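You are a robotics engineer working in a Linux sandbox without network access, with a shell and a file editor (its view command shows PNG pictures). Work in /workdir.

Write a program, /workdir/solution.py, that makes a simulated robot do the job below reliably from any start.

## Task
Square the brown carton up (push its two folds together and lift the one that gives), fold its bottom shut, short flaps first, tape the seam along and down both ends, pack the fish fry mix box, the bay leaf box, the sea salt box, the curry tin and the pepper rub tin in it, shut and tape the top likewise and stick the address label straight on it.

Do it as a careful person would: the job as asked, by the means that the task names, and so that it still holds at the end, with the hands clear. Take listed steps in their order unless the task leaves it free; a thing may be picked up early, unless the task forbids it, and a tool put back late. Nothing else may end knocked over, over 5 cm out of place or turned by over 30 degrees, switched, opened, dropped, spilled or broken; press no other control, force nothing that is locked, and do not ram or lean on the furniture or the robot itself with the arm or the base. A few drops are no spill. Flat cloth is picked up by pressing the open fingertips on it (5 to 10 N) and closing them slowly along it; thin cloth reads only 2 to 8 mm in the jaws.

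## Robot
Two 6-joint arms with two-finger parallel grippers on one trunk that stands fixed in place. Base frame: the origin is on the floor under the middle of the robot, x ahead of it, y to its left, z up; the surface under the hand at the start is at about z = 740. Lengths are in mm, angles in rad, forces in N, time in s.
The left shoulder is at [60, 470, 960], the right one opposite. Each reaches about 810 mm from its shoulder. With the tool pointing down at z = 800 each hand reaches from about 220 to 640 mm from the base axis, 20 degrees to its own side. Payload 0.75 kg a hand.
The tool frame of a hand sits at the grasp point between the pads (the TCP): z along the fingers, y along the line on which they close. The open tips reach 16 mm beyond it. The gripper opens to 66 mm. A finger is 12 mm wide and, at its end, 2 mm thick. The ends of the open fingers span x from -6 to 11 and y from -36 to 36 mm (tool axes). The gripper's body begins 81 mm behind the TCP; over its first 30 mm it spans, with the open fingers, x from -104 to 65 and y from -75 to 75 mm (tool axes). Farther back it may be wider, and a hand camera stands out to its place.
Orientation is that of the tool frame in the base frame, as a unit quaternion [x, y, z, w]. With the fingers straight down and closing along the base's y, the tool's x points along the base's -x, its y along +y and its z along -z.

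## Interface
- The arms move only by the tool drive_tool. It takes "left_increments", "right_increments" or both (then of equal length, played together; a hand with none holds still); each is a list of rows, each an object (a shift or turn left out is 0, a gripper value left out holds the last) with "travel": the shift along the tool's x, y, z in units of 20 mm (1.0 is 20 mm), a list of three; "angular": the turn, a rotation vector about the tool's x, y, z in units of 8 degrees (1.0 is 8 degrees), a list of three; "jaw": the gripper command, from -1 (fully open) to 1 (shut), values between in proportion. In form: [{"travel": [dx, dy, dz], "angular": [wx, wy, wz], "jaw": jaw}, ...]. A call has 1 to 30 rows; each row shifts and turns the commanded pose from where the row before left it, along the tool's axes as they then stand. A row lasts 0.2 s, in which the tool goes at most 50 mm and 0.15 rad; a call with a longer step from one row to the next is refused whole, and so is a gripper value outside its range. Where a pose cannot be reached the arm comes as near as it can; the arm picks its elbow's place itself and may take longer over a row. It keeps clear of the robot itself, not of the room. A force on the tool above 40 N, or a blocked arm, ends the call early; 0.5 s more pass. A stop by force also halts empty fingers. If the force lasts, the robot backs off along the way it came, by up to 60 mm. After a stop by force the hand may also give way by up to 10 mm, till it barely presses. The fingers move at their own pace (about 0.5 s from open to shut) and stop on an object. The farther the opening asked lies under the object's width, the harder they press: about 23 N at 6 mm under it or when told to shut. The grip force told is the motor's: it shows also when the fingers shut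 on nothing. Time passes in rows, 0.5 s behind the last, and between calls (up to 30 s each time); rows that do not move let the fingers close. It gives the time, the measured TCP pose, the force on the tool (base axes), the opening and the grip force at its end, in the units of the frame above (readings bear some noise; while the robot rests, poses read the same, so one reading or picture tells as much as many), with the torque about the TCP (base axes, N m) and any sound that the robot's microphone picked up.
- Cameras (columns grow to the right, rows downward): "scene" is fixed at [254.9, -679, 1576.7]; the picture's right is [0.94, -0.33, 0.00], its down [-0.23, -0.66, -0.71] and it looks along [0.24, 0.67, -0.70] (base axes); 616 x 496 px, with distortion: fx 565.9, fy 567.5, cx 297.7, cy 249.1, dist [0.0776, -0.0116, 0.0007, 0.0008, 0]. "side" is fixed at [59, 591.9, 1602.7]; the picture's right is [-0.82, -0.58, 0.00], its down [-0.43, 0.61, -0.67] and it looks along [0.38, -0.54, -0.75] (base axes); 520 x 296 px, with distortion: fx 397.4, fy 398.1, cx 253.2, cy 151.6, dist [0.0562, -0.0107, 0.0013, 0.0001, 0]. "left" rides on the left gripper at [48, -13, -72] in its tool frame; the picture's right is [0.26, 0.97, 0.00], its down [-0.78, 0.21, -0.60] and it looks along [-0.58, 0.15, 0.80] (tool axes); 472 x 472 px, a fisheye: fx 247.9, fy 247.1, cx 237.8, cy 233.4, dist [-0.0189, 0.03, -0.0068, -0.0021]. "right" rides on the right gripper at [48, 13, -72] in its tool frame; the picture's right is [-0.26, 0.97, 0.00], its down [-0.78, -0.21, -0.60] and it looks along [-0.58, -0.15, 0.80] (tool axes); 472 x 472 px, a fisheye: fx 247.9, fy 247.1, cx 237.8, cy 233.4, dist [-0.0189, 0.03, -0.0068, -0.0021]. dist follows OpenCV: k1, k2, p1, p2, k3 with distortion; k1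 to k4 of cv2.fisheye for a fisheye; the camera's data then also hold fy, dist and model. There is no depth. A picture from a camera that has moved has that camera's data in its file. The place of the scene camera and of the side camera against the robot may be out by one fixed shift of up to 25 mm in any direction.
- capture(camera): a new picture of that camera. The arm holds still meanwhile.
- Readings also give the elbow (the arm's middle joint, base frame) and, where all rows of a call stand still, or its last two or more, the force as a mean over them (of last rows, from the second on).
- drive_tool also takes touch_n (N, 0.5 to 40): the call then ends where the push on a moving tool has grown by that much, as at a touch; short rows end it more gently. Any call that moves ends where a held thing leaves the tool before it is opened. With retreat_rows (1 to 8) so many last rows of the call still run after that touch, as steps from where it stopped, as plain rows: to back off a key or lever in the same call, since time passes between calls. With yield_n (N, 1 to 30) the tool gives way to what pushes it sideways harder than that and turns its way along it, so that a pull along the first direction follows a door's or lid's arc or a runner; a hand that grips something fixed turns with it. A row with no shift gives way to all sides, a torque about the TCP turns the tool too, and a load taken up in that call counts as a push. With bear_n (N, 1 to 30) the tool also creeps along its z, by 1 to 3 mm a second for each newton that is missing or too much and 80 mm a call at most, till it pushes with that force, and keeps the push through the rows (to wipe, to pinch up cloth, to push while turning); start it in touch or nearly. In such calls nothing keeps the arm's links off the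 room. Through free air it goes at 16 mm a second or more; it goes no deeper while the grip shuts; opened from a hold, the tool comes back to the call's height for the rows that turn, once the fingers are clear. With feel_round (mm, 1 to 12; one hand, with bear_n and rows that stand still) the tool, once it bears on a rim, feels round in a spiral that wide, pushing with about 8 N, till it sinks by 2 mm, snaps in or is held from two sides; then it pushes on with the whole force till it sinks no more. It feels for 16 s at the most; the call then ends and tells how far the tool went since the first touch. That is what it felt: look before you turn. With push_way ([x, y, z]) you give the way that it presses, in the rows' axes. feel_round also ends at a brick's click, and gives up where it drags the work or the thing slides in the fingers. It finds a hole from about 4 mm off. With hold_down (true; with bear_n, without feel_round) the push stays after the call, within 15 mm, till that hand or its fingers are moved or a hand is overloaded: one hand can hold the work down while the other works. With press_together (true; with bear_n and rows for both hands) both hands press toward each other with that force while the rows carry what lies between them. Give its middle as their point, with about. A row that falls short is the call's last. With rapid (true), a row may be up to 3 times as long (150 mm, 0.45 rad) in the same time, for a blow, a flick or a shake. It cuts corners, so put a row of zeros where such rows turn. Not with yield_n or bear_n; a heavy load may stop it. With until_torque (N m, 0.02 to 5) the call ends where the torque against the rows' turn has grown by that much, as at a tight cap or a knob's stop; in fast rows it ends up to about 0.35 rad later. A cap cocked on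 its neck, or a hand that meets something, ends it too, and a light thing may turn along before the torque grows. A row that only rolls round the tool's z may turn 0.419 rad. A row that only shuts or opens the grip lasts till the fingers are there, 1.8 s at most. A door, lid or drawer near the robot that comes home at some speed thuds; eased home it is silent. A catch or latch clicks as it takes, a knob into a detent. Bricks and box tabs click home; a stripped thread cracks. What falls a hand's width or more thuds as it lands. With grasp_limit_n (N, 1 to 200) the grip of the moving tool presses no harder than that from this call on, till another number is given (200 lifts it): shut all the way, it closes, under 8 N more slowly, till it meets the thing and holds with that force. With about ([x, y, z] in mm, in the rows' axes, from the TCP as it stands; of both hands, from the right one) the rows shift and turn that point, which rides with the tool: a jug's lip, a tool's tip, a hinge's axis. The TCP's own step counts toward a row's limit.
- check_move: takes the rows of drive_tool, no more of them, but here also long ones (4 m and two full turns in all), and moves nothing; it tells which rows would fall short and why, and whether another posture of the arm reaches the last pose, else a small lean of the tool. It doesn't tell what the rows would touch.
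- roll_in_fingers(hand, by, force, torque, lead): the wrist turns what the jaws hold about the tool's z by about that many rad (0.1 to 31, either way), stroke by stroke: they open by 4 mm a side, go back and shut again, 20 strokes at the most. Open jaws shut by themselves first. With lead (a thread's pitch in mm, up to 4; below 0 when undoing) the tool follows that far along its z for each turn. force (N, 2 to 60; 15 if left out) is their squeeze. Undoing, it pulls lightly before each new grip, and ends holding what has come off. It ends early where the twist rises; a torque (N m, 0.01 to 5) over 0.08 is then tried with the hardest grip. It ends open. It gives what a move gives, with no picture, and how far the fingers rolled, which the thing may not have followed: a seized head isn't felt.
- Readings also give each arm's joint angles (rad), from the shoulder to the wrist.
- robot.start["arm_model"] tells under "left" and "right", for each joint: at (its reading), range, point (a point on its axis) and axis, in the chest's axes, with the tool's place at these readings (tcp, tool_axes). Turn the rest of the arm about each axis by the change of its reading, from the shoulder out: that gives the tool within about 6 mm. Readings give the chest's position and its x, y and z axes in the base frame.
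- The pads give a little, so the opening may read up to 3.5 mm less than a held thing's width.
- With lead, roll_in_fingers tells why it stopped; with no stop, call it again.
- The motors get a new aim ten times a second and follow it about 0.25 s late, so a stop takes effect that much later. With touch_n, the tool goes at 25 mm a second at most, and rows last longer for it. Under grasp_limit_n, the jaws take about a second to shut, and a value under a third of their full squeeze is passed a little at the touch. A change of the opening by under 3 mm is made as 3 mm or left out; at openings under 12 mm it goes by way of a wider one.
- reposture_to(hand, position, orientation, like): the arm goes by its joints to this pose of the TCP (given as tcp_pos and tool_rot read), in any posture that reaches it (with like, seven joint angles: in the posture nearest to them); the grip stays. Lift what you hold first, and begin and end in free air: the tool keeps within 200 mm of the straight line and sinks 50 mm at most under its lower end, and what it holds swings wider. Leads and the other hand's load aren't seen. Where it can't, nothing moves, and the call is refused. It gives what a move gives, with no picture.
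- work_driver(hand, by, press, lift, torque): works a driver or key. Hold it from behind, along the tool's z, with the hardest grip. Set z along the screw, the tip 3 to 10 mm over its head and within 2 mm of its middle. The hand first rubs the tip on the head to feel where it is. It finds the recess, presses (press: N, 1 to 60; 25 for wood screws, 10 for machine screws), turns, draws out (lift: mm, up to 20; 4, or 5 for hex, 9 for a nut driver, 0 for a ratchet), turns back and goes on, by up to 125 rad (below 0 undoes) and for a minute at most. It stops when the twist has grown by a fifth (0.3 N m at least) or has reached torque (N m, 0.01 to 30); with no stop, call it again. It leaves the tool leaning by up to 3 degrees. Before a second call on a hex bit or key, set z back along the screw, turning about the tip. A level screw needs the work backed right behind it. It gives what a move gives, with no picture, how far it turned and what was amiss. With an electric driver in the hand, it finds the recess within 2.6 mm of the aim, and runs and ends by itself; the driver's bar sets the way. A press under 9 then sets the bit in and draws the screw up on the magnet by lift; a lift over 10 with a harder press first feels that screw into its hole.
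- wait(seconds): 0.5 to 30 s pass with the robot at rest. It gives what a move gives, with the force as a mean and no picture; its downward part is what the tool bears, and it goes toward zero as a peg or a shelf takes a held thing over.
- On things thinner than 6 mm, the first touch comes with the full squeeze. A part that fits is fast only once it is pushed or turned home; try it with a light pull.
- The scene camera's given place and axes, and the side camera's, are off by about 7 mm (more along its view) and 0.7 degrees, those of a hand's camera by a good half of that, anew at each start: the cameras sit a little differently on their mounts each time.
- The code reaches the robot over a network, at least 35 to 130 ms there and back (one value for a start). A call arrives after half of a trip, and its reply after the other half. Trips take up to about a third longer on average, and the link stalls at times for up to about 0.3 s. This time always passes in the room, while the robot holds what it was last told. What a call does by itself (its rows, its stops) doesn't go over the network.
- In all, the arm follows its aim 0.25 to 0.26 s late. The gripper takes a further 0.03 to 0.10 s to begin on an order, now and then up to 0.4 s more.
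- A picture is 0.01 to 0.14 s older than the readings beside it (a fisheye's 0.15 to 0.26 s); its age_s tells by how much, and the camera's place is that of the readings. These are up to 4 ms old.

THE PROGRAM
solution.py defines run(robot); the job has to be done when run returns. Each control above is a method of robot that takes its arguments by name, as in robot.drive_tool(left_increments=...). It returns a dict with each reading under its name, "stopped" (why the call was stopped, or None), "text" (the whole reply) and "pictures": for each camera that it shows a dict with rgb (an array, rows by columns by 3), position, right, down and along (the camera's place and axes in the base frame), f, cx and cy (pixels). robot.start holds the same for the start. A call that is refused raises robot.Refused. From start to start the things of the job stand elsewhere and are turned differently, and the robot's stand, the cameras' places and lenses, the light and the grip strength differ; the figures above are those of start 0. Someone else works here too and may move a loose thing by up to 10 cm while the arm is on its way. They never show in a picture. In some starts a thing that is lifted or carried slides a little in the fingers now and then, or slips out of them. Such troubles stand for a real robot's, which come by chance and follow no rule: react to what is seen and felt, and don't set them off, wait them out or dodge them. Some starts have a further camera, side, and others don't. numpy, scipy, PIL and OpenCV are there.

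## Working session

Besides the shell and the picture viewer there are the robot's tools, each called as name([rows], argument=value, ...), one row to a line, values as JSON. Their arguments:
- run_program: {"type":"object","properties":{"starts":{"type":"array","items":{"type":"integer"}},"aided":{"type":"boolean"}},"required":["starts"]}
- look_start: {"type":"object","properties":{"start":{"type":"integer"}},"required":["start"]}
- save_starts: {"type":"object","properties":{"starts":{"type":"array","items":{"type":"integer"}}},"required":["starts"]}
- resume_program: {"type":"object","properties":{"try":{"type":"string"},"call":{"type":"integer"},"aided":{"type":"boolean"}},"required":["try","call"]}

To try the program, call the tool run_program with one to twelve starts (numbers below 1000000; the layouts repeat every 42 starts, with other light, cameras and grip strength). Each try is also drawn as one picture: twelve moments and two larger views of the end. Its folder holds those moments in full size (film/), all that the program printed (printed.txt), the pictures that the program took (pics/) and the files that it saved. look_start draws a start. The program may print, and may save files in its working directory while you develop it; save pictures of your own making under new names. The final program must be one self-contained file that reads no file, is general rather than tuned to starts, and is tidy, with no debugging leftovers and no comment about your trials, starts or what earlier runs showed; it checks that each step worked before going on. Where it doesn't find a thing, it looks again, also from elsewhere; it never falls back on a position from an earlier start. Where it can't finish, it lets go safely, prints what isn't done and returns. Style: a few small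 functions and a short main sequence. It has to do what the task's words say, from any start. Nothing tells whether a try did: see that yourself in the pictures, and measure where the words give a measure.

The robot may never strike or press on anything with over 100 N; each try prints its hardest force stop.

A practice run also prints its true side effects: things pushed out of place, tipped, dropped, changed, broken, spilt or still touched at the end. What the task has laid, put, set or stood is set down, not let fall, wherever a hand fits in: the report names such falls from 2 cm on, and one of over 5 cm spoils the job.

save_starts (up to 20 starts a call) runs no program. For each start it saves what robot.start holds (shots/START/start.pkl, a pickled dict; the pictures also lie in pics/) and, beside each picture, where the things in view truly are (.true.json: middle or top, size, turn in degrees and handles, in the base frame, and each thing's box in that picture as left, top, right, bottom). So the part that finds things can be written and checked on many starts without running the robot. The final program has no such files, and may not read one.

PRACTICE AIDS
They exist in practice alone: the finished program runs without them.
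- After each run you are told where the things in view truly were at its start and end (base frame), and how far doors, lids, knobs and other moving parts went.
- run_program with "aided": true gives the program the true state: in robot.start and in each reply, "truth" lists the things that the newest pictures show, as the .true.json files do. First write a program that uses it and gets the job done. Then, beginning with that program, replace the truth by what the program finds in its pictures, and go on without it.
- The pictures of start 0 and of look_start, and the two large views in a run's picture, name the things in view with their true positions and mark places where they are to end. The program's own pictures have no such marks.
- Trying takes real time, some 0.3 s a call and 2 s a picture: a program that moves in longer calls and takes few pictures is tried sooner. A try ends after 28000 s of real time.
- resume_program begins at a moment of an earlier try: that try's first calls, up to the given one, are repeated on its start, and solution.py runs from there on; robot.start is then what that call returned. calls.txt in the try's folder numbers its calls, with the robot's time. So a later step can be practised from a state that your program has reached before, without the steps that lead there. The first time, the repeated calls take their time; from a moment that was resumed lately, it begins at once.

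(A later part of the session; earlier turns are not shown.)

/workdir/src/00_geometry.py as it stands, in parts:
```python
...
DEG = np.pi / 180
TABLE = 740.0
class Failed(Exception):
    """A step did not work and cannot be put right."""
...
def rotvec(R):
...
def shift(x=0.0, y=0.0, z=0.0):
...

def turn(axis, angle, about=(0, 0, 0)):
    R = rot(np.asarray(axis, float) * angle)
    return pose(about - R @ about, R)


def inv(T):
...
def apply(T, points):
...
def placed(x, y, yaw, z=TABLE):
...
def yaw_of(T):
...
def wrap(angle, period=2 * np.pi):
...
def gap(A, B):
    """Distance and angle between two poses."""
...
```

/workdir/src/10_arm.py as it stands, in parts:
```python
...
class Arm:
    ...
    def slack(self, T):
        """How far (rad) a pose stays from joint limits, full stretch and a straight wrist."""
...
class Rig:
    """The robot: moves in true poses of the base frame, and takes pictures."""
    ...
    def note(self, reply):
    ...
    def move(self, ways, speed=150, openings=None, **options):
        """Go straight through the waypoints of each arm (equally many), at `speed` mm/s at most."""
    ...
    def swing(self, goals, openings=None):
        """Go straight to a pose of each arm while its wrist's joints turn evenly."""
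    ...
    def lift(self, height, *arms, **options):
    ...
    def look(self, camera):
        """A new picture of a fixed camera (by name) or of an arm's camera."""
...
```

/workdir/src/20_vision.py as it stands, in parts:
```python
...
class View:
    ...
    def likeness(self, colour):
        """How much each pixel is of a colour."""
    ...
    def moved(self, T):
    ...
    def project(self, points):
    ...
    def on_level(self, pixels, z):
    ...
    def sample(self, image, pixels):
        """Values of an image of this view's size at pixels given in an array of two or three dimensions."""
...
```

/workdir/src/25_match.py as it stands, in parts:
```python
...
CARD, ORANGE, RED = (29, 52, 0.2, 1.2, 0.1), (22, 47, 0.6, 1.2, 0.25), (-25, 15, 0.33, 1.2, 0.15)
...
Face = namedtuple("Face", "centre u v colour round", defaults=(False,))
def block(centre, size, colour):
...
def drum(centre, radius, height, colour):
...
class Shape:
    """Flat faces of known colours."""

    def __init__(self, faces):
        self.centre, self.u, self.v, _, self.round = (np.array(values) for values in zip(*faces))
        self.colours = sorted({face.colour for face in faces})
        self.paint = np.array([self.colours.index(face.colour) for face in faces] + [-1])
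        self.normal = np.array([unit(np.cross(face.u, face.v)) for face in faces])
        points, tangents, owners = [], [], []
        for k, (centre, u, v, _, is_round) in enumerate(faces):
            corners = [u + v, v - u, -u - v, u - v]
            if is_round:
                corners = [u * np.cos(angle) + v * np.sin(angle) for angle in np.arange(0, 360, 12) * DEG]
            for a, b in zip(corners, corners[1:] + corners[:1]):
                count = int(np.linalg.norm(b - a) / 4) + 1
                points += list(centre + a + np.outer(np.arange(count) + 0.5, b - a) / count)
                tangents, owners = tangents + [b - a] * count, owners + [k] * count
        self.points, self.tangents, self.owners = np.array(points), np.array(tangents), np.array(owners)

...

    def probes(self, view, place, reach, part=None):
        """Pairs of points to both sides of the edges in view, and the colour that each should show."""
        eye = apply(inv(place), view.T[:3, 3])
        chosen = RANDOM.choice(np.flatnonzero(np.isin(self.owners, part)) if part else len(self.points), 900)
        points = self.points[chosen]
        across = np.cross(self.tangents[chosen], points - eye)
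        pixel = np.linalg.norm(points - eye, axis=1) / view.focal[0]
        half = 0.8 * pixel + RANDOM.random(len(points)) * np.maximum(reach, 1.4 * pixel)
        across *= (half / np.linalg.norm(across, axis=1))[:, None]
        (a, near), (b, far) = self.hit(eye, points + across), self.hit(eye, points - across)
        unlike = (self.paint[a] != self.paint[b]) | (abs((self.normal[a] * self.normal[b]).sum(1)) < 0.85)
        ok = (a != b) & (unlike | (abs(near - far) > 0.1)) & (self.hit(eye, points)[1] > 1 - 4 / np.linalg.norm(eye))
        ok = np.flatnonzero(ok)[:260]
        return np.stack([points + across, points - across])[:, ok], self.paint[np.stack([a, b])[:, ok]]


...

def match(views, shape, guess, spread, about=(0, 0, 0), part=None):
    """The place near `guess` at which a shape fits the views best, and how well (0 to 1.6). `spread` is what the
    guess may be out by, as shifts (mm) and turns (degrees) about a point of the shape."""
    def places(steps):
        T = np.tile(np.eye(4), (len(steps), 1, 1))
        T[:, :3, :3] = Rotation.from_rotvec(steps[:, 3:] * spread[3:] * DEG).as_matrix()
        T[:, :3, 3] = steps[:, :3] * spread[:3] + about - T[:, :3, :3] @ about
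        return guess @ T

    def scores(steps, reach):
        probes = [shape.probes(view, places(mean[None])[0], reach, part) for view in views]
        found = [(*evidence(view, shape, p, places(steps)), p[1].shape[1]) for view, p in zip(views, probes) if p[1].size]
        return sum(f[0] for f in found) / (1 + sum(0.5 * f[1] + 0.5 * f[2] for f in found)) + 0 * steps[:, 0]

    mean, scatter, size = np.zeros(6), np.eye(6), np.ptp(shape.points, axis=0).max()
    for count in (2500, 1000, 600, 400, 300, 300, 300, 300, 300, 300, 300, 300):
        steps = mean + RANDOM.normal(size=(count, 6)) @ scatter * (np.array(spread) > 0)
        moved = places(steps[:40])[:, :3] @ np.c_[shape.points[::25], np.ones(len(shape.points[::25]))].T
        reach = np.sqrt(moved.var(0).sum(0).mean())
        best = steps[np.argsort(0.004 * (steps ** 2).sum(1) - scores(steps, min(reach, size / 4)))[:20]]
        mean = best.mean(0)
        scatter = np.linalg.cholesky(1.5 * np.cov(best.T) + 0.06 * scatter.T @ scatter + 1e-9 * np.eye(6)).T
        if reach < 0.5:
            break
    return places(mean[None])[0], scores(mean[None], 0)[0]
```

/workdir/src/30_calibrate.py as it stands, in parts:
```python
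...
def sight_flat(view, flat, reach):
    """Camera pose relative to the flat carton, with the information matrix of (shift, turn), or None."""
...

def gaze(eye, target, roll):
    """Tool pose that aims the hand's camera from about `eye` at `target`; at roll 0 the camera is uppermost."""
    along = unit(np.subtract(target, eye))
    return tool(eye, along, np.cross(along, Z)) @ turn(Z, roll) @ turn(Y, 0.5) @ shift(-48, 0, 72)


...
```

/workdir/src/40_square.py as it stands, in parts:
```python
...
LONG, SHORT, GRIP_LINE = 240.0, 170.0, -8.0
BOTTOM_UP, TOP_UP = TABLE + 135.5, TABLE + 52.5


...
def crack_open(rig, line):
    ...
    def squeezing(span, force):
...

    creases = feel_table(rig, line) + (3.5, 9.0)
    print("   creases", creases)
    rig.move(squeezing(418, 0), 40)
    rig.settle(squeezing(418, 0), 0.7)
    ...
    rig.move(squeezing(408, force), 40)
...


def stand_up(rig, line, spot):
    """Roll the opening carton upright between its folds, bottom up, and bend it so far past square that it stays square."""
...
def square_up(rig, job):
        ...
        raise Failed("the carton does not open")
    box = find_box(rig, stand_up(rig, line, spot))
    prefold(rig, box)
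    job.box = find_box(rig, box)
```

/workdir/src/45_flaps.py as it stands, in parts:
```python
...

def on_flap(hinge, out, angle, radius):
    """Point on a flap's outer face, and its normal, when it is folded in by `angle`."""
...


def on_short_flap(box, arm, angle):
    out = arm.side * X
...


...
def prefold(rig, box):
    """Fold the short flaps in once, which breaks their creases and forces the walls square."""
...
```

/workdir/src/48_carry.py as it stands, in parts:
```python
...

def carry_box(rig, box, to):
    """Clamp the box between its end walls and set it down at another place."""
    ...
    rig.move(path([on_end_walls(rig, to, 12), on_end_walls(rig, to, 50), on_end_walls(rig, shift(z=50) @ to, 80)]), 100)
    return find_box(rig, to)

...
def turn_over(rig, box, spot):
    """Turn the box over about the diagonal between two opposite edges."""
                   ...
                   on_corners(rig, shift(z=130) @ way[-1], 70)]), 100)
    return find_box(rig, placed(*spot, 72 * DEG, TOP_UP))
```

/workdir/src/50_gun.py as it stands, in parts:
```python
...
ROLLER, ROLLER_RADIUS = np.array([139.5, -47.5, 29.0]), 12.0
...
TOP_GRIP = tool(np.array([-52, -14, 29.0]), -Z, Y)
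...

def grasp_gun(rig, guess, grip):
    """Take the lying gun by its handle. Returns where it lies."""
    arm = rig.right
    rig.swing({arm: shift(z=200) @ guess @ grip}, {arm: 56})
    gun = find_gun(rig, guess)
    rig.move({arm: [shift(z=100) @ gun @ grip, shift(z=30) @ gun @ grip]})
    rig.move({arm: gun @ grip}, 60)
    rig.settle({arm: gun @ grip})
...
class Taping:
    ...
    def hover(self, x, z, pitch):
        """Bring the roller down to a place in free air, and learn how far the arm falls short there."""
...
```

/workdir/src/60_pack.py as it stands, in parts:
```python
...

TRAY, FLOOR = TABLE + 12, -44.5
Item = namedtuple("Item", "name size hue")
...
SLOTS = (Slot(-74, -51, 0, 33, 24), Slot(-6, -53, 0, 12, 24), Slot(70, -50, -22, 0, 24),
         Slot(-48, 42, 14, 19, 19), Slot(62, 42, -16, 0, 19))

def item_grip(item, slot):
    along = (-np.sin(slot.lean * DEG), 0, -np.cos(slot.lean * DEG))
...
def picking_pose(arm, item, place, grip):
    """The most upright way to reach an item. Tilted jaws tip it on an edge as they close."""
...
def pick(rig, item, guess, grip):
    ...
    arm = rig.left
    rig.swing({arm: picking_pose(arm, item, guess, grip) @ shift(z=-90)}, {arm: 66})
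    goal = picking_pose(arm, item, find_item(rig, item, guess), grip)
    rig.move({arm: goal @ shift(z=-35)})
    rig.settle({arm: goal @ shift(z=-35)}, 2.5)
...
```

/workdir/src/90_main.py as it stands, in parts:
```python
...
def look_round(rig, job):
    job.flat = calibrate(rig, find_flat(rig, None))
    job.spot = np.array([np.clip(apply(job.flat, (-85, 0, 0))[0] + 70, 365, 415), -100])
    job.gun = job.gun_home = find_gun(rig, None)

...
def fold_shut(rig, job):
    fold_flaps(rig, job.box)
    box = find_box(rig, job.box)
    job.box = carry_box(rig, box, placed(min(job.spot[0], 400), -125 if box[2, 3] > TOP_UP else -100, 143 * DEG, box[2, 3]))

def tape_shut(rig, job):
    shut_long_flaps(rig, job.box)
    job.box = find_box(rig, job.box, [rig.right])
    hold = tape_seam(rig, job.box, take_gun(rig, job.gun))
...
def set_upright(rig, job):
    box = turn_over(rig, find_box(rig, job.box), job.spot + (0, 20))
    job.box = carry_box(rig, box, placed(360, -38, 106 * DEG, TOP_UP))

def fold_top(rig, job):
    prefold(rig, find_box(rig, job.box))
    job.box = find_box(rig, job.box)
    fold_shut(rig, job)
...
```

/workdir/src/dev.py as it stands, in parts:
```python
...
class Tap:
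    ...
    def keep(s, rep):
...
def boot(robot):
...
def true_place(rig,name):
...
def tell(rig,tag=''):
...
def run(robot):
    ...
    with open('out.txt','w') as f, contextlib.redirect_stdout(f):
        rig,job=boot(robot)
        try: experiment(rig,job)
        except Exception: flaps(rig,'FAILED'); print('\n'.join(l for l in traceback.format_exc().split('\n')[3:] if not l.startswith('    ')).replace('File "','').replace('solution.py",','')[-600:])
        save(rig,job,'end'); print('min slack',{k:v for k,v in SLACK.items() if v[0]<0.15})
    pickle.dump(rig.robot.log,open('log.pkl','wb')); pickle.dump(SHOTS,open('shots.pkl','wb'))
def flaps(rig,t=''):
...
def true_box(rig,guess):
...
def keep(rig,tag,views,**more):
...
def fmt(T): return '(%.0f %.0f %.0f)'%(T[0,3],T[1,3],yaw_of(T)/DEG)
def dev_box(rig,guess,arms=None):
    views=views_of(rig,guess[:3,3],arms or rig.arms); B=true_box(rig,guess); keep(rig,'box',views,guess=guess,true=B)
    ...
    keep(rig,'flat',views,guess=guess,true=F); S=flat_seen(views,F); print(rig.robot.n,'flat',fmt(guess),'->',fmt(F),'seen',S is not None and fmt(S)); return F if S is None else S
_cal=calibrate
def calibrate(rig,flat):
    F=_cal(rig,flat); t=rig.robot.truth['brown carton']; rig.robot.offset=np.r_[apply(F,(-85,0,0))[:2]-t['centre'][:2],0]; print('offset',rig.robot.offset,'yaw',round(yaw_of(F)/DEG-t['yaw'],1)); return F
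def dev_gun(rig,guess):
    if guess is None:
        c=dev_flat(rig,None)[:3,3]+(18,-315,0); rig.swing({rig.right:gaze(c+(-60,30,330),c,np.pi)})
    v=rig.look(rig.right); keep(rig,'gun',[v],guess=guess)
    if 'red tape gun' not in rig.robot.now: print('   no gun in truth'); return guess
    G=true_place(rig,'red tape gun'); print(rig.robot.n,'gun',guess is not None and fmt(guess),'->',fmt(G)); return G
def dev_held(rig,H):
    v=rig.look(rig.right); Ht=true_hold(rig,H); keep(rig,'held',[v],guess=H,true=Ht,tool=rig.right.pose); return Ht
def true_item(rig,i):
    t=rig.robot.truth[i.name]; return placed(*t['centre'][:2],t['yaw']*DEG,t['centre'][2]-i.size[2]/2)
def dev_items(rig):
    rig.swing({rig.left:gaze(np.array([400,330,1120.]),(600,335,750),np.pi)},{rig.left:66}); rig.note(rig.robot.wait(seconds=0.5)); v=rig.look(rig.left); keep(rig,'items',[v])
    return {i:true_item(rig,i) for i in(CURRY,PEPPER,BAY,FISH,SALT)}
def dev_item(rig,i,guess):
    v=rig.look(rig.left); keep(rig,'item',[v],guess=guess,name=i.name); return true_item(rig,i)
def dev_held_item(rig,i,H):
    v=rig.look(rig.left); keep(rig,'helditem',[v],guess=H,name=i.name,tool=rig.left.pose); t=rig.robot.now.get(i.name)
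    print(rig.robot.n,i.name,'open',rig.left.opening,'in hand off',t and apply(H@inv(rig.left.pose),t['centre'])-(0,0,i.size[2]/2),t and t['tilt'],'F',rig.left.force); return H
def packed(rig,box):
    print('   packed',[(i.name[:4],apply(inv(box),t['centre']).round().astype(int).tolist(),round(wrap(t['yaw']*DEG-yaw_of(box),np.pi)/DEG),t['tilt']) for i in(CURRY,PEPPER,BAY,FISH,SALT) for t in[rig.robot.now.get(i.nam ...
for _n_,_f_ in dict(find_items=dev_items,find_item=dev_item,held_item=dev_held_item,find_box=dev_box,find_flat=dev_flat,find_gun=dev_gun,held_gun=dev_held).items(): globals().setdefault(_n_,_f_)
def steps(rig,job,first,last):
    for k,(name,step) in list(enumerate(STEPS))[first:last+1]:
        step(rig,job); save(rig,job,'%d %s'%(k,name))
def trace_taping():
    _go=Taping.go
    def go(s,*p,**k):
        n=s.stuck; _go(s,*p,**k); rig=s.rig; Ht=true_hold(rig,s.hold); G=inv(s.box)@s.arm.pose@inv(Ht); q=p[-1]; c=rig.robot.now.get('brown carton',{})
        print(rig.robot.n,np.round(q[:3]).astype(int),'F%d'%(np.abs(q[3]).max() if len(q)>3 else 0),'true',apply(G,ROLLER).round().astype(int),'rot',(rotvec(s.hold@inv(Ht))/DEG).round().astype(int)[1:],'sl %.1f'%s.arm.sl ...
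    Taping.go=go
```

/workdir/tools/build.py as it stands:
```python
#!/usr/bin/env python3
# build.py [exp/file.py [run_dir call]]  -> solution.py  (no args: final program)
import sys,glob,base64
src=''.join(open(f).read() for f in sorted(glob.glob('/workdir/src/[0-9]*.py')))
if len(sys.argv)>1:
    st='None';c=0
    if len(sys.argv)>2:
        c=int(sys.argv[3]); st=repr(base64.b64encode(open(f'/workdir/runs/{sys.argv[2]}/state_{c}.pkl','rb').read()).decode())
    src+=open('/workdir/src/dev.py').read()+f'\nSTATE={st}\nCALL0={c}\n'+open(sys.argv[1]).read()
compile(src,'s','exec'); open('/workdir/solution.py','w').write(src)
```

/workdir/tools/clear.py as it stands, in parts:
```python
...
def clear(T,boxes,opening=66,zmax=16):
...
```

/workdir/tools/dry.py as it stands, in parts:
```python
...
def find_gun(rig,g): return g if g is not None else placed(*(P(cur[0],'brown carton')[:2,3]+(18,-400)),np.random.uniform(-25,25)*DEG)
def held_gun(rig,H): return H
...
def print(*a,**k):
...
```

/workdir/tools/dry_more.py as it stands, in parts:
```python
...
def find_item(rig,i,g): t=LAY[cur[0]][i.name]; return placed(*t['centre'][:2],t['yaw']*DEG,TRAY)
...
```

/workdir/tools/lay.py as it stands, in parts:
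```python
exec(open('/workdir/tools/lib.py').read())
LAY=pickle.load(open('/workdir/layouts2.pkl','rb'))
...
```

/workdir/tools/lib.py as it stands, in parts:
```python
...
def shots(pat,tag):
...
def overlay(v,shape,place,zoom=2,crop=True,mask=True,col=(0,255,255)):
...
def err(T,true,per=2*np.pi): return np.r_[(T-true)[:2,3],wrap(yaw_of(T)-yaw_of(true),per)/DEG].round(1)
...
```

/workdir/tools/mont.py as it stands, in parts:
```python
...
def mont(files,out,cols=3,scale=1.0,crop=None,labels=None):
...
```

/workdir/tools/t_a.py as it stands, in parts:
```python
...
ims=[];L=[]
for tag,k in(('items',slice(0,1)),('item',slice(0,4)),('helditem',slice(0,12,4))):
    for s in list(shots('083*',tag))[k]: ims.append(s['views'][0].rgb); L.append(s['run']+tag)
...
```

View /tmp/a.png

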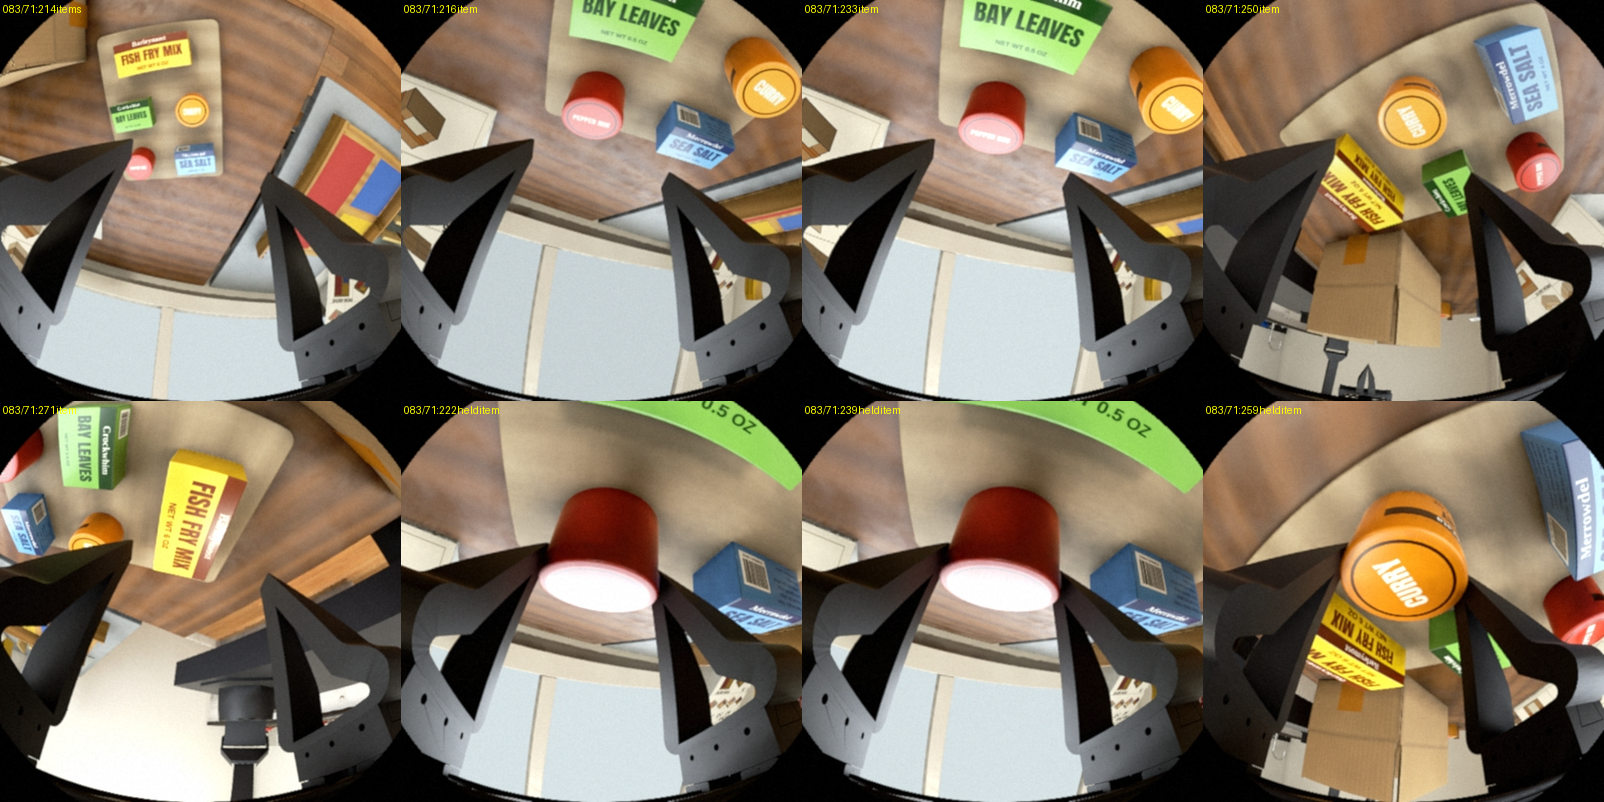

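```bash
cd /workdir && cat > src/35_find.py <<'E'


# ---------------------------------------------------------------- finding things

BOTTOM_UP, TOP_UP, TRAY = TABLE + 135.5, TABLE + 52.5, TABLE + 12
OPEN, CREASED, FOLDED, SHUT = (0, 0), (38, 0), (87, 42), (90, 90)
FLAT = Shape([Face(np.array([0, 0, 10.0]), 205 * X, 134 * Y, CARD)], "the flat carton", 0.5)
GUN = Shape(drum((33, 10, 30), 54, 48, ORANGE) + block((-90, -16.5, 29), (127, 23, 30), RED)
            + [Face(np.array([33, 10, 55.5]), 36.5 * X, 36.5 * Y, RED, True)], "the tape gun", 0.68)


def on_flap(hinge, out, angle, radius):
    """Point on a flap's outer face, and its normal, when it is folded in by `angle`."""
    normal = out * np.cos(angle) + Z * np.sin(angle)
    return hinge + radius * (Z * np.cos(angle) - out * np.sin(angle)) + 2 * normal, normal


def box_shape(box, angles, part=(0, 1, 2, 3)):
    """Four walls down to the table and four flaps, the short and the long ones folded in by `angles`."""
    walls, flaps, foot = [], [], TABLE - box[2, 3]
    for axis, half, width, hinge, angle in zip((X, Y), (124, 89), (89, 124), (46.5, 50.5), angles):
        for out, along in (axis, np.cross(Z, axis)), (-axis, np.cross(axis, Z)):
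            middle, normal = on_flap((half - 2) * out + hinge * Z, out, angle * DEG, 42.5)
            walls.append(Face(half * out + (hinge + foot) / 2 * Z, width * along, (hinge - foot) / 2 * Z, CARD))
            flaps.append(Face(middle, (width - 3) * along, 42.5 * np.cross(normal, along), CARD))
    return Shape(walls + flaps, "the box", 0.33, part)


def views_from(rig, goals):
    """Pictures by the open hands from those of the goals that they can reach."""
    goals = {arm: T for arm, T in goals.items() if arm.slack(T) > 0.1}
    if goals:
        rig.swing(goals, {arm: 66 for arm in goals})
        rig.note(rig.robot.wait(seconds=0.5))
    return [rig.look(arm) for arm in goals]


def looks(rig, target, arms):
    """Pictures of a place by the given hands, each time from elsewhere."""
    for back, aside, up in (100, 250, 290), (60, 150, 400), (170, 220, 330):
        views = views_from(rig, {arm: gaze(target + (-back, aside * arm.side, up), target, np.pi, 0.17) for arm in arms})
        if views:
            yield views


def lying(views, shape, guess):
    """The place of a thing on its level, also if it has been moved from the guess, or None."""
    fits = [match(views, shape, guess, (shift_, shift_, 0, 0, 0, turn_)) for shift_, turn_ in ((12, 6), (55, 18))]
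    place, quality = max(fits, key=lambda fit: fit[1])
    return place if quality > shape.least else None


def find(rig, shape, guess, arms):
    for views in looks(rig, guess[:3, 3], arms):
        place = lying(views, shape, guess)
        if place is not None:
            return place
    raise Failed(f"{shape.name} is not found")


def find_box(rig, guess, flaps, arms=None):
    return find(rig, box_shape(guess, flaps), guess, arms or rig.arms)


def find_flat(rig, guess):
    """Each camera is fitted on its own, so this works before the calibration too."""
    for views in looks(rig, guess[:3, 3], rig.arms):
        places = []
        for view in views:
            sight = sight_flat(view, match([view], FLAT, guess, (70, 70, 0, 0, 0, 18))[0], 26)
            if sight:
                T = view.T @ inv(sight[0])
                places.append([*view.on_level(view.project(T[:3, 3]), TABLE)[0, :2], yaw_of(T)])
        if places:
            return placed(*np.mean(places, axis=0))
    raise Failed("the flat carton is not found")


def close_in(rig, arm, shape, guess, hover):
    """Look at a thing from where the hand sets out to take it (`hover` of its place), and follow it if it has moved."""
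    for _ in range(4):
        place = lying(views_from(rig, {arm: hover(guess)}), shape, guess)
        if place is not None and gap(place, guess)[0] < 25:
            return place
        guess = find(rig, shape, guess, [arm]) if place is None else place
    raise Failed(f"{shape.name} is not where it was seen")


def held(rig, arm, shape, hold, spread):
    """The tool's pose in the frame of the thing that it holds, which may have slid from `hold`."""
    place, quality = match([rig.look(arm)], shape, arm.pose @ inv(hold), spread, hold[:3, 3])
    return inv(place) @ arm.pose if quality > 0.55 * shape.least else hold
E
python3 - <<'E'
import re
def sub(f,a,b,n=1):
    s=open(f).read(); assert s.count(a)>=1,(f,a); open(f,'w').write(s.replace(a,b) if n==0 else s.replace(a,b,n))
f='src/25_match.py'
sub(f,'''    """Flat faces of known colours."""

    def __init__(self, faces):
''','''    """Flat faces of known colours, the least fit at which they count as seen, and the faces whose edges tell."""

    def __init__(self, faces, name, least, part=None):
        self.name, self.least = name, least
''')
sub(f,'''        for k, (centre, u, v, _, is_round) in enumerate(faces):
''','''        for k in part or range(len(faces)):
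            centre, u, v, _, is_round = faces[k]
''')
sub(f,"points, tangents, owners = [], [], []","points, tangents = [], []")
sub(f,"tangents, owners = tangents + [b - a] * count, owners + [k] * count","tangents += [b - a] * count")
sub(f,"self.points, self.tangents, self.owners = np.array(points), np.array(tangents), np.array(owners)","self.points, self.tangents = np.array(points), np.array(tangents)")
sub(f,"def probes(self, view, place, reach, part=None)","def probes(self, view, place, reach)")
sub(f,"RANDOM.choice(np.flatnonzero(np.isin(self.owners, part)) if part else len(self.points), 900)","RANDOM.choice(len(self.points), 900)")
sub(f,"about=(0, 0, 0), part=None):","about=(0, 0, 0)):")
sub(f,"[0], reach, part)","[0], reach)")
sub(f,"    mean, scatter, size = np.zeros(6)","    spread, mean, scatter, size = np.array(spread), np.zeros(6)")
sub(f,"(np.array(spread) > 0)","(spread > 0)")
f='src/30_calibrate.py'
sub(f,'def gaze(eye, target, roll):','def gaze(eye, target, roll, tilt=0.5):')
sub(f,'turn(Y, 0.5)','turn(Y, tilt)')
f='src/40_square.py'
sub(f,'BOTTOM_UP, TOP_UP = TABLE + 135.5, TABLE + 52.5\n','')
sub(f,'    print("   creases", creases)\n','')
sub(f,'find_box(rig, stand_up(rig, line, spot))','find_box(rig, stand_up(rig, line, spot), OPEN)')
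sub(f,'find_box(rig, box)','find_box(rig, box, CREASED)')
f='src/45_flaps.py'
s=open(f).read(); a=s.index('def on_flap'); b=s.index('def on_short_flap'); open(f,'w').write(s[:a]+s[b:])
f='src/48_carry.py'
sub(f,'def carry_box(rig, box, to):','def carry_box(rig, box, to, flaps):')
sub(f,'return find_box(rig, to)','return find_box(rig, to, flaps)')
sub(f,'72 * DEG, TOP_UP))','72 * DEG, TOP_UP), OPEN)')
f='src/50_gun.py'
sub(f,'''    rig.swing({arm: shift(z=200) @ guess @ grip}, {arm: 56})
    gun = find_gun(rig, guess)
    rig.move({arm: [shift(z=100) @ gun @ grip, shift(z=30) @ gun @ grip]})
''','''    gun = close_in(rig, arm, GUN, guess, lambda place: place @ shift(40 * (grip is TOP_GRIP), 0, 200) @ grip)
    rig.move({arm: [shift(z=100) @ gun @ grip, shift(z=30) @ gun @ grip]}, openings={arm: 56})
''')
sub(f,'''def grasp_gun(''','''def held_gun(rig, hold):
    return held(rig, rig.right, GUN, hold, (7, 1.5, 7, 2, 4, 2))


def grasp_gun(''')
f='src/90_main.py'
sub(f,'find_flat(rig, None)','find_flat(rig, placed(400, -100, -90 * DEG))')
sub(f,'find_gun(rig, None)','find(rig, GUN, placed(*apply(job.flat, (-85, 0, 0))[:2] + (18, -400), 0), [rig.right])')
sub(f,'box = find_box(rig, job.box)\n    job.box = carry','box = find_box(rig, job.box, FOLDED)\n    job.box = carry')
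sub(f,'143 * DEG, box[2, 3]))','143 * DEG, box[2, 3]), FOLDED)')
sub(f,'find_box(rig, job.box, [rig.right])','find_box(rig, job.box, SHUT, [rig.right])')
sub(f,'turn_over(rig, find_box(rig, job.box),','turn_over(rig, find_box(rig, job.box, SHUT),')
sub(f,'106 * DEG, TOP_UP))','106 * DEG, TOP_UP), OPEN)')
sub(f,'prefold(rig, find_box(rig, job.box))\n    job.box = find_box(rig, job.box)','prefold(rig, find_box(rig, job.box, OPEN))\n    job.box = find_box(rig, job.box, CREASED)')
E
cat tools/dry.py tools/dry_more.py
```

```text
import os; os.environ['OMP_NUM_THREADS']=os.environ['OPENBLAS_NUM_THREADS']='1'
# dry run over all layouts: slack per function
import sys,io,contextlib
exec(open('/workdir/tools/lay.py').read().split("if __name__")[0]); exec(open('/workdir/tools/clear.py').read())
class Dry:
    Refused=RuntimeError
    def __init__(s,n): s.start=Fake(n).start; s.n=0; s.t=0
class Bag: pass
SL={}; HIT={}; WHY={}; HP=hand_pts(66)[::5]; cur=[0]; KO={}
def play(s,aims,openings=None,**o):
    f=sys._getframe(1)
    while f.f_code.co_name in('move','swing','settle','grip','lift','go','<lambda>'): f=f.f_back
    for arm,way in aims.items():
        key=f.f_code.co_name+':%d'%f.f_lineno+arm.name[0].upper(); qs=[arm.solve(T) for T in [arm.aim]+way]
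        v=min(arm.slack(T) for T in way)
        if all(q is not None for q in qs) and np.abs(np.diff(qs,axis=0)).max()>.6: v=min(v,-0.5)
        if v<0.15:
            q=arm.solve(min(way,key=arm.slack)); WHY[key,cur[0]]='far' if q is None else ['-1','-2','-3','-4','-5','-6','+1','+2','+3','+4','+5','+6','elb','wr'][np.argmin(np.r_[q-LOW,HIGH-q,q[2]-.4,q[4]-.2])]
        SL.setdefault(key,{}); SL[key][cur[0]]=min(v,SL[key].get(cur[0],9))
        c=min(min(np.maximum(p[:,0]-172,p[:,2]-836).min(),p[p.shape[0]//2:,2].min()-740) for p in [apply(T,HP) for T in way[::2]])
        KO.setdefault(key,{}); KO[key][cur[0]]=min(c,KO[key].get(cur[0],999))
        for nm,t in LAY[cur[0]].items():
            if (nm.endswith(('box','tin','board','tray')) and not key.startswith(('pack','pick','take_item'))) or nm=='address label' and 'label' not in key:
                h=np.array(t['size'])/2; O=placed(*t['centre'][:2],t['yaw']*DEG,t['centre'][2]); lo,hi=(-h,h) if nm!='address label' else ((-66,-57,-75),(66,105,0))
                for T in way[::2]+way[-1:]:
                    if np.linalg.norm((T-O)[:3,3])<380:
                        c=sd_box(apply(T,HP),O,lo,hi).min()
                        if c<10: HIT.setdefault(key,{}); HIT[key][cur[0],nm[:6]]=min(round(c),HIT[key].get((cur[0],nm[:6]),99))
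        arm.aim=arm.read=way[-1]; arm.q=qs[-1] if qs[-1] is not None else arm.q
        if openings and arm in openings: arm.opening=max(openings[arm],22)
    s.robot.t+=0.2*len(way)+0.7
    s.sounds+=['rip','snap']
    if 'touch_n' in o: arm.aim=arm.read=shift(z=15)@arm.aim
    return 'touch_n' in o
Rig.play=play; Rig.note=lambda s,r:None; Rig.look=lambda s,c:None; Dry.wait=lambda s,**k:None
def find_box(rig,g,arms=None,**k): views_of(rig,g[:3,3],arms or rig.arms); return g
def find_flat(rig,g):
    if g is not None: views_of(rig,g[:3,3],rig.arms)
    return g if g is not None else P(cur[0],'brown carton')@shift(85)
def calibrate(rig,f): return f
def find_gun(rig,g): return g if g is not None else placed(*(P(cur[0],'brown carton')[:2,3]+(18,-400)),np.random.uniform(-25,25)*DEG)
def held_gun(rig,H): return H
def fold_span(rig): return 403
_pr=print
def print(*a,**k):
    if not str(a[0]).startswith("   "): _pr(*a,**k)
for _f in glob.glob('/workdir/tools/dry_more.py'): exec(open(_f).read())
N=[int(a) for a in sys.argv[1:]] or [n for n in range(42) if n!=18]
ERR={}
def one(n):
    cur[0]=n; np.random.seed(n); rig=Rig(Dry(n)); job=Bag()
    try:
        for name,step in STEPS: step(rig,job)
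    except Failed as e: ERR.setdefault(name,[]).append((n,str(e)[4:]))
    return SL,KO,HIT,WHY,ERR,rig.robot.t
import multiprocessing as mp
with mp.get_context('fork').Pool(maxtasksperchild=1) as pool: R=pool.map(one,N,1)
for r in R:
    for D,d in zip((SL,KO,HIT),r):
        for k,v in d.items(): D.setdefault(k,{}).update(v)
    WHY.update(r[3])
    for k,v in r[4].items(): ERR.setdefault(k,[]).extend(v)
for k,v in ERR.items(): print(k,len(v),v[:3])
print('time',round(R[-1][-1]))
for k,v in SL.items():
    bad={n:'%.2f %s'%(x,WHY[k,n]) for n,x in sorted(v.items(),key=lambda t:t[1]) if x<0.15}; ko={n:round(float(x)) for n,x in sorted(KO[k].items(),key=lambda t:t[1]) if x<12}
    if bad or ko: print(k,len(bad),dict(list(bad.items())[:4]),'keep-out',len(ko),dict(list(ko.items())[:3]))
for k,v in HIT.items(): print('near',k,dict(sorted(v.items(),key=lambda t:t[1])[:3]))
def find_items(rig): return {i:find_item(rig,i,None) for i in(CURRY,PEPPER,BAY,FISH,SALT)}
def find_item(rig,i,g): t=LAY[cur[0]][i.name]; return placed(*t['centre'][:2],t['yaw']*DEG,TRAY)
def held_item(rig,i,H): return H
_grip=Rig.grip
def _g(s,o,**k):
    r=_grip(s,o,**k); f=sys._getframe(1)
    if 'item' in f.f_locals: s.left.opening=f.f_locals['item'].size[1]-2
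    return r
Rig.grip=_g
```

```bash
cd /workdir && python3 - <<'E'
def sub(f,a,b,n=1):
    s=open(f).read(); assert s.count(a)>=1,(f,a); open(f,'w').write(s.replace(a,b) if n==0 else s.replace(a,b,n))
f='src/60_pack.py'
s=open(f).read(); a=s.index('TRAY, FLOOR'); b=s.index('SLOTS =')
s=s[:a]+'''FLOOR = -44.5
Item = namedtuple("Item", "name size colour")
Slot = namedtuple("Slot", "x y offset lean tilt")
CURRY, PEPPER = Item("curry tin", (53, 53, 40), ORANGE), Item("pepper rub tin", (53, 53, 40), RED)
BAY, SALT = Item("bay leaf box", (70, 50, 30), GREEN), Item("sea salt box", (70, 45, 35), BLUE)
FISH = Item("fish fry mix box", (115, 55, 40), YELLOW)
ITEMS = (CURRY, PEPPER, BAY, FISH, SALT)
'''+s[b:]
s=s.replace('''def item_grip(''','''def item_shape(item):
    middle = item.size[2] / 2 * Z
    if item.name.endswith("tin"):
        return Shape(drum(middle, item.size[0] / 2, item.size[2], item.colour), f"the {item.name}", 0.6)
    band = [Face(np.array([0, 20.5, 40.2]), 57.5 * X, 7 * Y, RED)] if item is FISH else []
    return Shape(block(middle, item.size, item.colour) + band, f"the {item.name}", 0.6)


def patches(views, item, level):
    """The two places left of the box where most of an item's colour lies in a patch of its size."""
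    grid = np.stack(np.meshgrid(np.arange(200, 820, 4.0), np.arange(60, 640, 4.0), level + item.size[2] - 5), -1)[:, :, 0]
    seen = sum(view.sample(view.likeness(item.colour) * view.tones[..., 3], view.project(grid)) for view in views)
    radius = np.sqrt(item.size[0] * item.size[1]) / 8
    response = cv2.GaussianBlur(seen, (0, 0), 0.5 * radius) - 1.3 * cv2.GaussianBlur(seen, (0, 0), 1.5 * radius)
    peaks = response == cv2.dilate(response, np.ones((15, 15)))
    return grid[peaks][np.argsort(-response[peaks])[:2], :2]


def find_items(rig, items):
    """Places of items on the tray, or on the table round it."""
    places, views = {}, []
    for k, (x, y) in enumerate(((380, 330), (500, 300), (400, 200), (420, 450))):
        views += views_from(rig, {rig.left: gaze(np.array([x, y, 1150.0]), (1.5 * x - 110, y, TRAY), np.pi, 0.25)})
        for item in [item for item in items if item not in places and k > 0]:
            shape, yaws = item_shape(item), (0,) if item.name.endswith("tin") else (0, 90, 180, 270)
            fits = [match(views, shape, placed(*at, yaw * DEG, TRAY), (10, 10, 0, 0, 0, 25 * (len(yaws) > 1)))
                    for at in patches(views, item, TRAY) for yaw in yaws]
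            place, quality = max(fits, key=lambda fit: fit[1])
            if quality > shape.least:
                places[item] = place
        if len(places) == len(items):
            return places
    raise Failed("not found: " + ", ".join(item.name for item in items if item not in places))


def item_grip(''')
s=s.replace('''    rig.swing({arm: picking_pose(arm, item, guess, grip) @ shift(z=-90)}, {arm: 66})
    goal = picking_pose(arm, item, find_item(rig, item, guess), grip)
''','''    place = close_in(rig, arm, item_shape(item), guess, lambda at: picking_pose(arm, item, at, grip) @ shift(z=-90))
    goal = picking_pose(arm, item, place, grip)
''')
s=s.replace('find_items(rig)\n','find_items(rig, ITEMS)\n').replace('find_box(rig, job.box, [rig.right])','find_box(rig, job.box, OPEN, [rig.right])')
open(f,'w').write(s)
f='tools/lib.py'
E
cd tools && cat > t_d.py <<'E'
from lib import *
import time
def true(s,i):
    t=s['truth'][i.name]; return placed(*t['centre'][:2],t['yaw']*DEG,TRAY)
ims=[]
for s in shots('083*','items'):
    for item in ITEMS:
        t0=time.time(); shape, yaws = item_shape(item), (0,) if item.name.endswith("tin") else (0, 90, 180, 270)
        fits = [match(s['views'], shape, placed(*at, yaw * DEG, TRAY), (10, 10, 0, 0, 0, 25 * (len(yaws) > 1))) for at in patches(s['views'], item, TRAY) for yaw in yaws]
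        T,q=max(fits,key=lambda f:f[1]); print(item.name,err(T,true(s,item)),np.round([f[1] for f in fits],2),round(time.time()-t0,1)); ims.append(overlay(s['views'][0],shape,T,4))
for s in shots('08[23]*','item'):
    item=[i for i in ITEMS if i.name==s['name']][0]; shape=item_shape(item)
    for flip in(0,np.pi)[:1+(item is FISH)]:
        T,q=match(s['views'],shape,true(s,item)@turn(Z,flip),(12,12,0,0,0,6)); print(s['run'],item.name,err(T,true(s,item)),round(q,2)); ims.append(overlay(s['views'][0],shape,T,3))
for s in list(shots('083*','helditem')):
    item=[i for i in ITEMS if i.name==s['name']][0]; shape=item_shape(item); H=s['guess']
    T,q=match(s['views'],shape,s['tool']@inv(H),(4,1.5,4,2,6,2),H[:3,3]); c=apply(H@inv(s['tool'])@T,item.size[2]/2*Z)-item.size[2]/2*Z
    print(s['run'],item.name,c,rotvec(H@inv(s['tool'])@T)/DEG,round(q,2),'truth',apply(H@inv(s['tool']),s['truth'][item.name]['centre'])-item.size[2]/2*Z)
ims.append(overlay(s['views'][0],shape,T,3))
mont(ims,'/tmp/a.png',6,.72)
E
time python3 t_d.py
```

```text
curry tin [ -52.   249.9 -110. ] [0.42 0.28] 1.1
pepper rub tin [-153.3  393.8 -110. ] [0.21 0.57] 0.9
bay leaf box [   6.9    0.2 -179.9] [0.97 0.94 0.98 1.01 0.   0.   0.   0.  ] 4.0
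fish fry mix box [ 6.6  3.2 -0.7] [0.77 1.02 0.96 0.83 0.26 0.37 0.31 0.28] 4.9
sea salt box [  6.3  -2.  179.9] [0.69 0.66 0.69 0.73 0.   0.   0.   0.  ] 3.2
082/71:216 pepper rub tin [ 9.  -4.4 -5. ] 0.7
083/71:216 pepper rub tin [ 7.  -4.8 -6.1] 0.65
083/71:233 pepper rub tin [ 6.2 -1.  -4.8] 0.72
083/71:250 curry tin [ 2.8 -3.9 -3.4] 0.65
083/71:271 fish fry mix box [3.3 1.7 0.2] 0.87
083/71:271 fish fry mix box [  9.9   3.  171.5] 0.46
083/71:222 pepper rub tin [-8.59  0.14 -4.98] [-1.22  8.4   1.13] 0.61 truth [ 0.51 -3.37 -0.41]
083/71:224 pepper rub tin [-8.14 -0.79 -4.18] [-0.69  5.8  -0.32] 0.63 truth [ 0.43 -4.55  0.42]
083/71:226 pepper rub tin [-7.88 -0.93 -4.38] [-0.54  5.99 -2.03] 0.73 truth [-0.5  -4.07 -0.49]
083/71:228 pepper rub tin [-7.   -0.05 -1.99] [-0.37  0.79 -2.62] 0.76 truth [-0.07 -3.64 -0.3 ]
083/71:239 pepper rub tin [-7.42 -0.41 -4.02] [-0.19  2.26  0.36] 0.67 truth [ 0.76 -3.83 -0.82]
083/71:241 pepper rub tin [-8.33 -0.31 -5.5 ] [-0.18  8.68  0.08] 0.6 truth [ 0.28 -3.82 -0.12]
083/71:243 pepper rub tin [-7.6  -0.91 -3.45] [-0.51  2.28 -2.15] 0.79 truth [ 0.71 -3.62 -0.01]
083/71:245 pepper rub tin [-6.62 -0.23 -2.59] [-0.02  0.48 -2.22] 0.82 truth [ 0.47 -4.22 -0.76]
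083/71:259 curry tin [-2.54 -1.48 -4.27] [-0.66  1.3  -1.89] 0.96 truth [-1.51  4.6   0.09]
083/71:261 curry tin [-2.92 -0.48 -4.05] [-0.95  1.25  0.98] 0.85 truth [-1.38  5.85  1.01]
083/71:263 curry tin [-2.45 -1.26 -4.32] [-0.45  1.59  1.26] 0.92 truth [-0.9   4.84  0.46]
083/71:265 curry tin [-1.29 -0.88 -4.03] [-1.98  6.11 -0.  ] 0.82 truth [-1.22  4.38  0.16]
real	0m26.340s
user	0m24.800s
sys	0m3.216s
```

View /tmp/a.png

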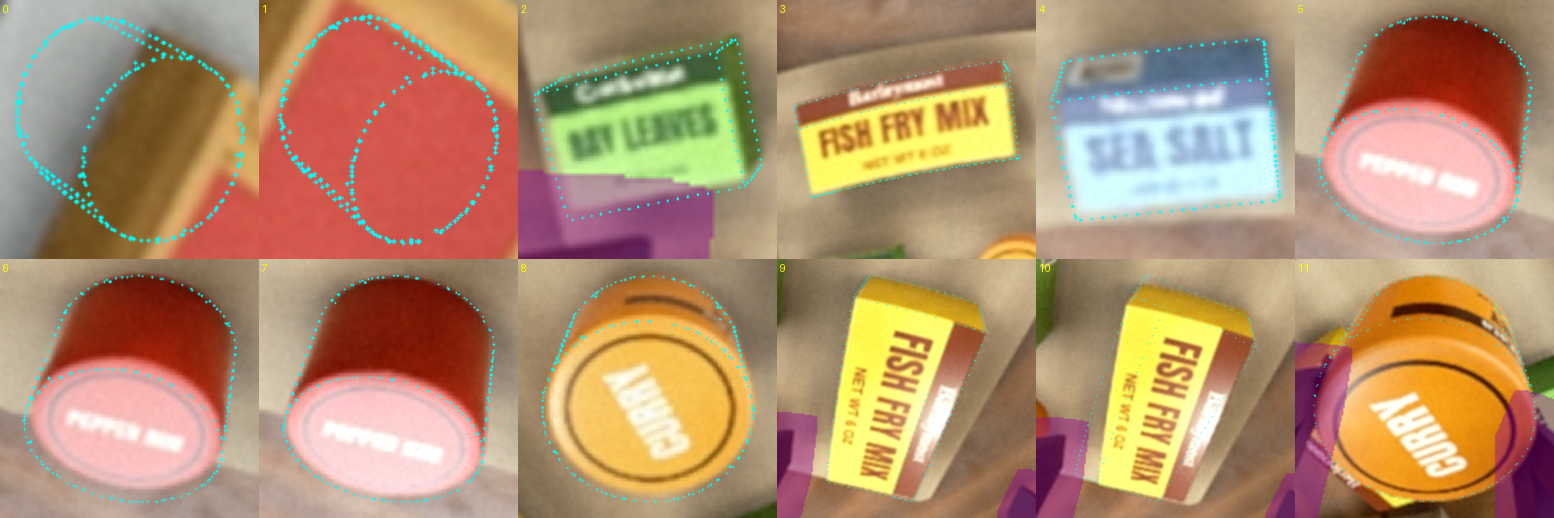

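```bash
cd /workdir && python3 - <<'E'
s=open('src/dev.py').read()
a=s.index('def dev_box'); b=s.index('def steps(')
s=s[:a]+'''_cal=calibrate
def calibrate(rig,flat):
    F=_cal(rig,flat); t=rig.robot.truth.get('brown carton')
    if t: rig.robot.offset=np.r_[apply(F,(-85,0,0))[:2]-t['centre'][:2],0]; print('offset',rig.robot.offset,'yaw',round(yaw_of(F)/DEG-t['yaw'],1),'first guess off',(flat-F)[:2,3])
    return F
def true_item(rig,i):
    t=rig.robot.truth[i.name]; return placed(*t['centre'][:2],t['yaw']*DEG,t['centre'][2]-i.size[2]/2)
def packed(rig,box):
    print('   packed',[(i.name[:4],apply(inv(box),t['centre']).round().astype(int).tolist(),round(wrap(t['yaw']*DEG-yaw_of(box),np.pi)/DEG),t['tilt']) for i in ITEMS for t in[rig.robot.now.get(i.name)] if t and abs(apply(inv(box),t['centre'])[:2]).max()<125])
RIG=[]; QUAL=[]
_match=match
def match(*a,**k):
    r=_match(*a,**k); QUAL.append(round(float(r[1]),2)); return r
_lying=lying
def lying(views,shape,guess):
    rig=RIG[0]; QUAL.clear(); T=_lying(views,shape,guess); name=shape.name[4:]; t=rig.robot.now.get({'tape gun':'red tape gun'}.get(name,name)); B=None
    if name=='box' and rig.robot.now: B=true_box(rig,guess)
    elif t: B=placed(*t['centre'][:2],t['yaw']*DEG)
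    keep(rig,name,views,guess=guess,found=T,true=B)
    text='%s %s->%s q%s'%(name,fmt(guess),T is not None and fmt(T),QUAL)+(' err %s'%np.r_[(T-B)[:2,3],wrap(yaw_of(T)-yaw_of(B),np.pi)/DEG*(name[-3:]!='tin')].round().astype(int) if T is not None and B is not None else '')
    if name=='box':
        flaps(rig,text)
        if T is not None and guess[2,3]<830 and abs(yaw_of(T)/DEG-106)<12: packed(rig,T)
    else: print(rig.robot.n,text)
    return T
_held=held
def held(rig,arm,shape,hold,spread):
    _look=Rig.look; got=[]
    def look(s,c): got.append(_look(s,c)); return got[-1]
    Rig.look=look; QUAL.clear(); H=_held(rig,arm,shape,hold,spread); Rig.look=_look; keep(rig,'held '+shape.name[4:],got,guess=hold,found=H,tool=arm.pose)
    d=hold@inv(H); p=ROLLER if shape is GUN else 20*Z
    if shape is not GUN or np.abs(apply(d,p)-p).max()>6: print(rig.robot.n,'held',shape.name[4:],'moved',(apply(d,p)-p).round().astype(int),(rotvec(d)/DEG).round().astype(int),QUAL)
    return H
_views_from=views_from; LAST=[]
def views_from(rig,goals):
    v=_views_from(rig,goals); LAST.append(v); return v
'''+s[b:]
s=s.replace("        rig,job=boot(robot)\n","        rig,job=boot(robot); RIG.append(rig)\n")
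s=s.replace("    pickle.dump(rig.robot.log","    pickle.dump(rig.robot.log")
open('src/dev.py','w').write(s)
E
cat > exp/vi1.py <<'E'
def experiment(rig,job):
    steps(rig,job,0,0); print('gun',fmt(job.gun),fmt(true_place(rig,'red tape gun')))
    V=[]
    for x,y in((380,330),(500,300)):
        V+=views_from(rig,{rig.left:gaze(np.array([x,y,1150.0]),(1.5*x-110,y,TRAY),np.pi,0.25)})
    V.append(rig.look('scene')); rig.robot.now=rig.robot.truth; keep(rig,'items',V)
    for item,slot in zip(ITEMS,SLOTS):
        T=picking_pose(rig.left,item,true_item(rig,item),item_grip(item,slot))
        keep(rig,'item',views_from(rig,{rig.left:T@shift(z=-90)}),name=item.name)
        rig.lift(80,rig.left)
    t=rig.robot.truth.get('address label'); c=np.array(t['centre']) if t else job.flat[:3,3]+(244,-300,75); R=rig.right
    keep(rig,'label0',next(looks(rig,job.flat[:3,3]+(244,-300,75),[R])))
    for eye in((-150,0,120),(-40,0,200),(-90,-130,50),(-170,0,25)):
        keep(rig,'label',views_from(rig,{R:gaze(c+eye,c-(30,0,0),0 if eye[2]<100 else np.pi,.2)}))
    rig.lift(150,R)
    keep(rig,'sheet',views_from(rig,{R:gaze(np.array([480,-130,1000.]),(680,-130,830),0,.2)}))
E
python3 tools/build.py exp/vi1.py; cat tools/last.sh
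```

```text
#!/bin/bash
# print printed.txt of the newest run(s)
n=$(ls /workdir/runs | tail -1 | cut -d_ -f1); for d in /workdir/runs/${n}_*; do echo "## $d"; cut -c1-${1:-260} $d/out.txt $d/printed.txt 2>/dev/null| sed "s/np.float64//g; s/\.0,/,/g; s/\.0\]/]/g; s/  */ /g"; done
```

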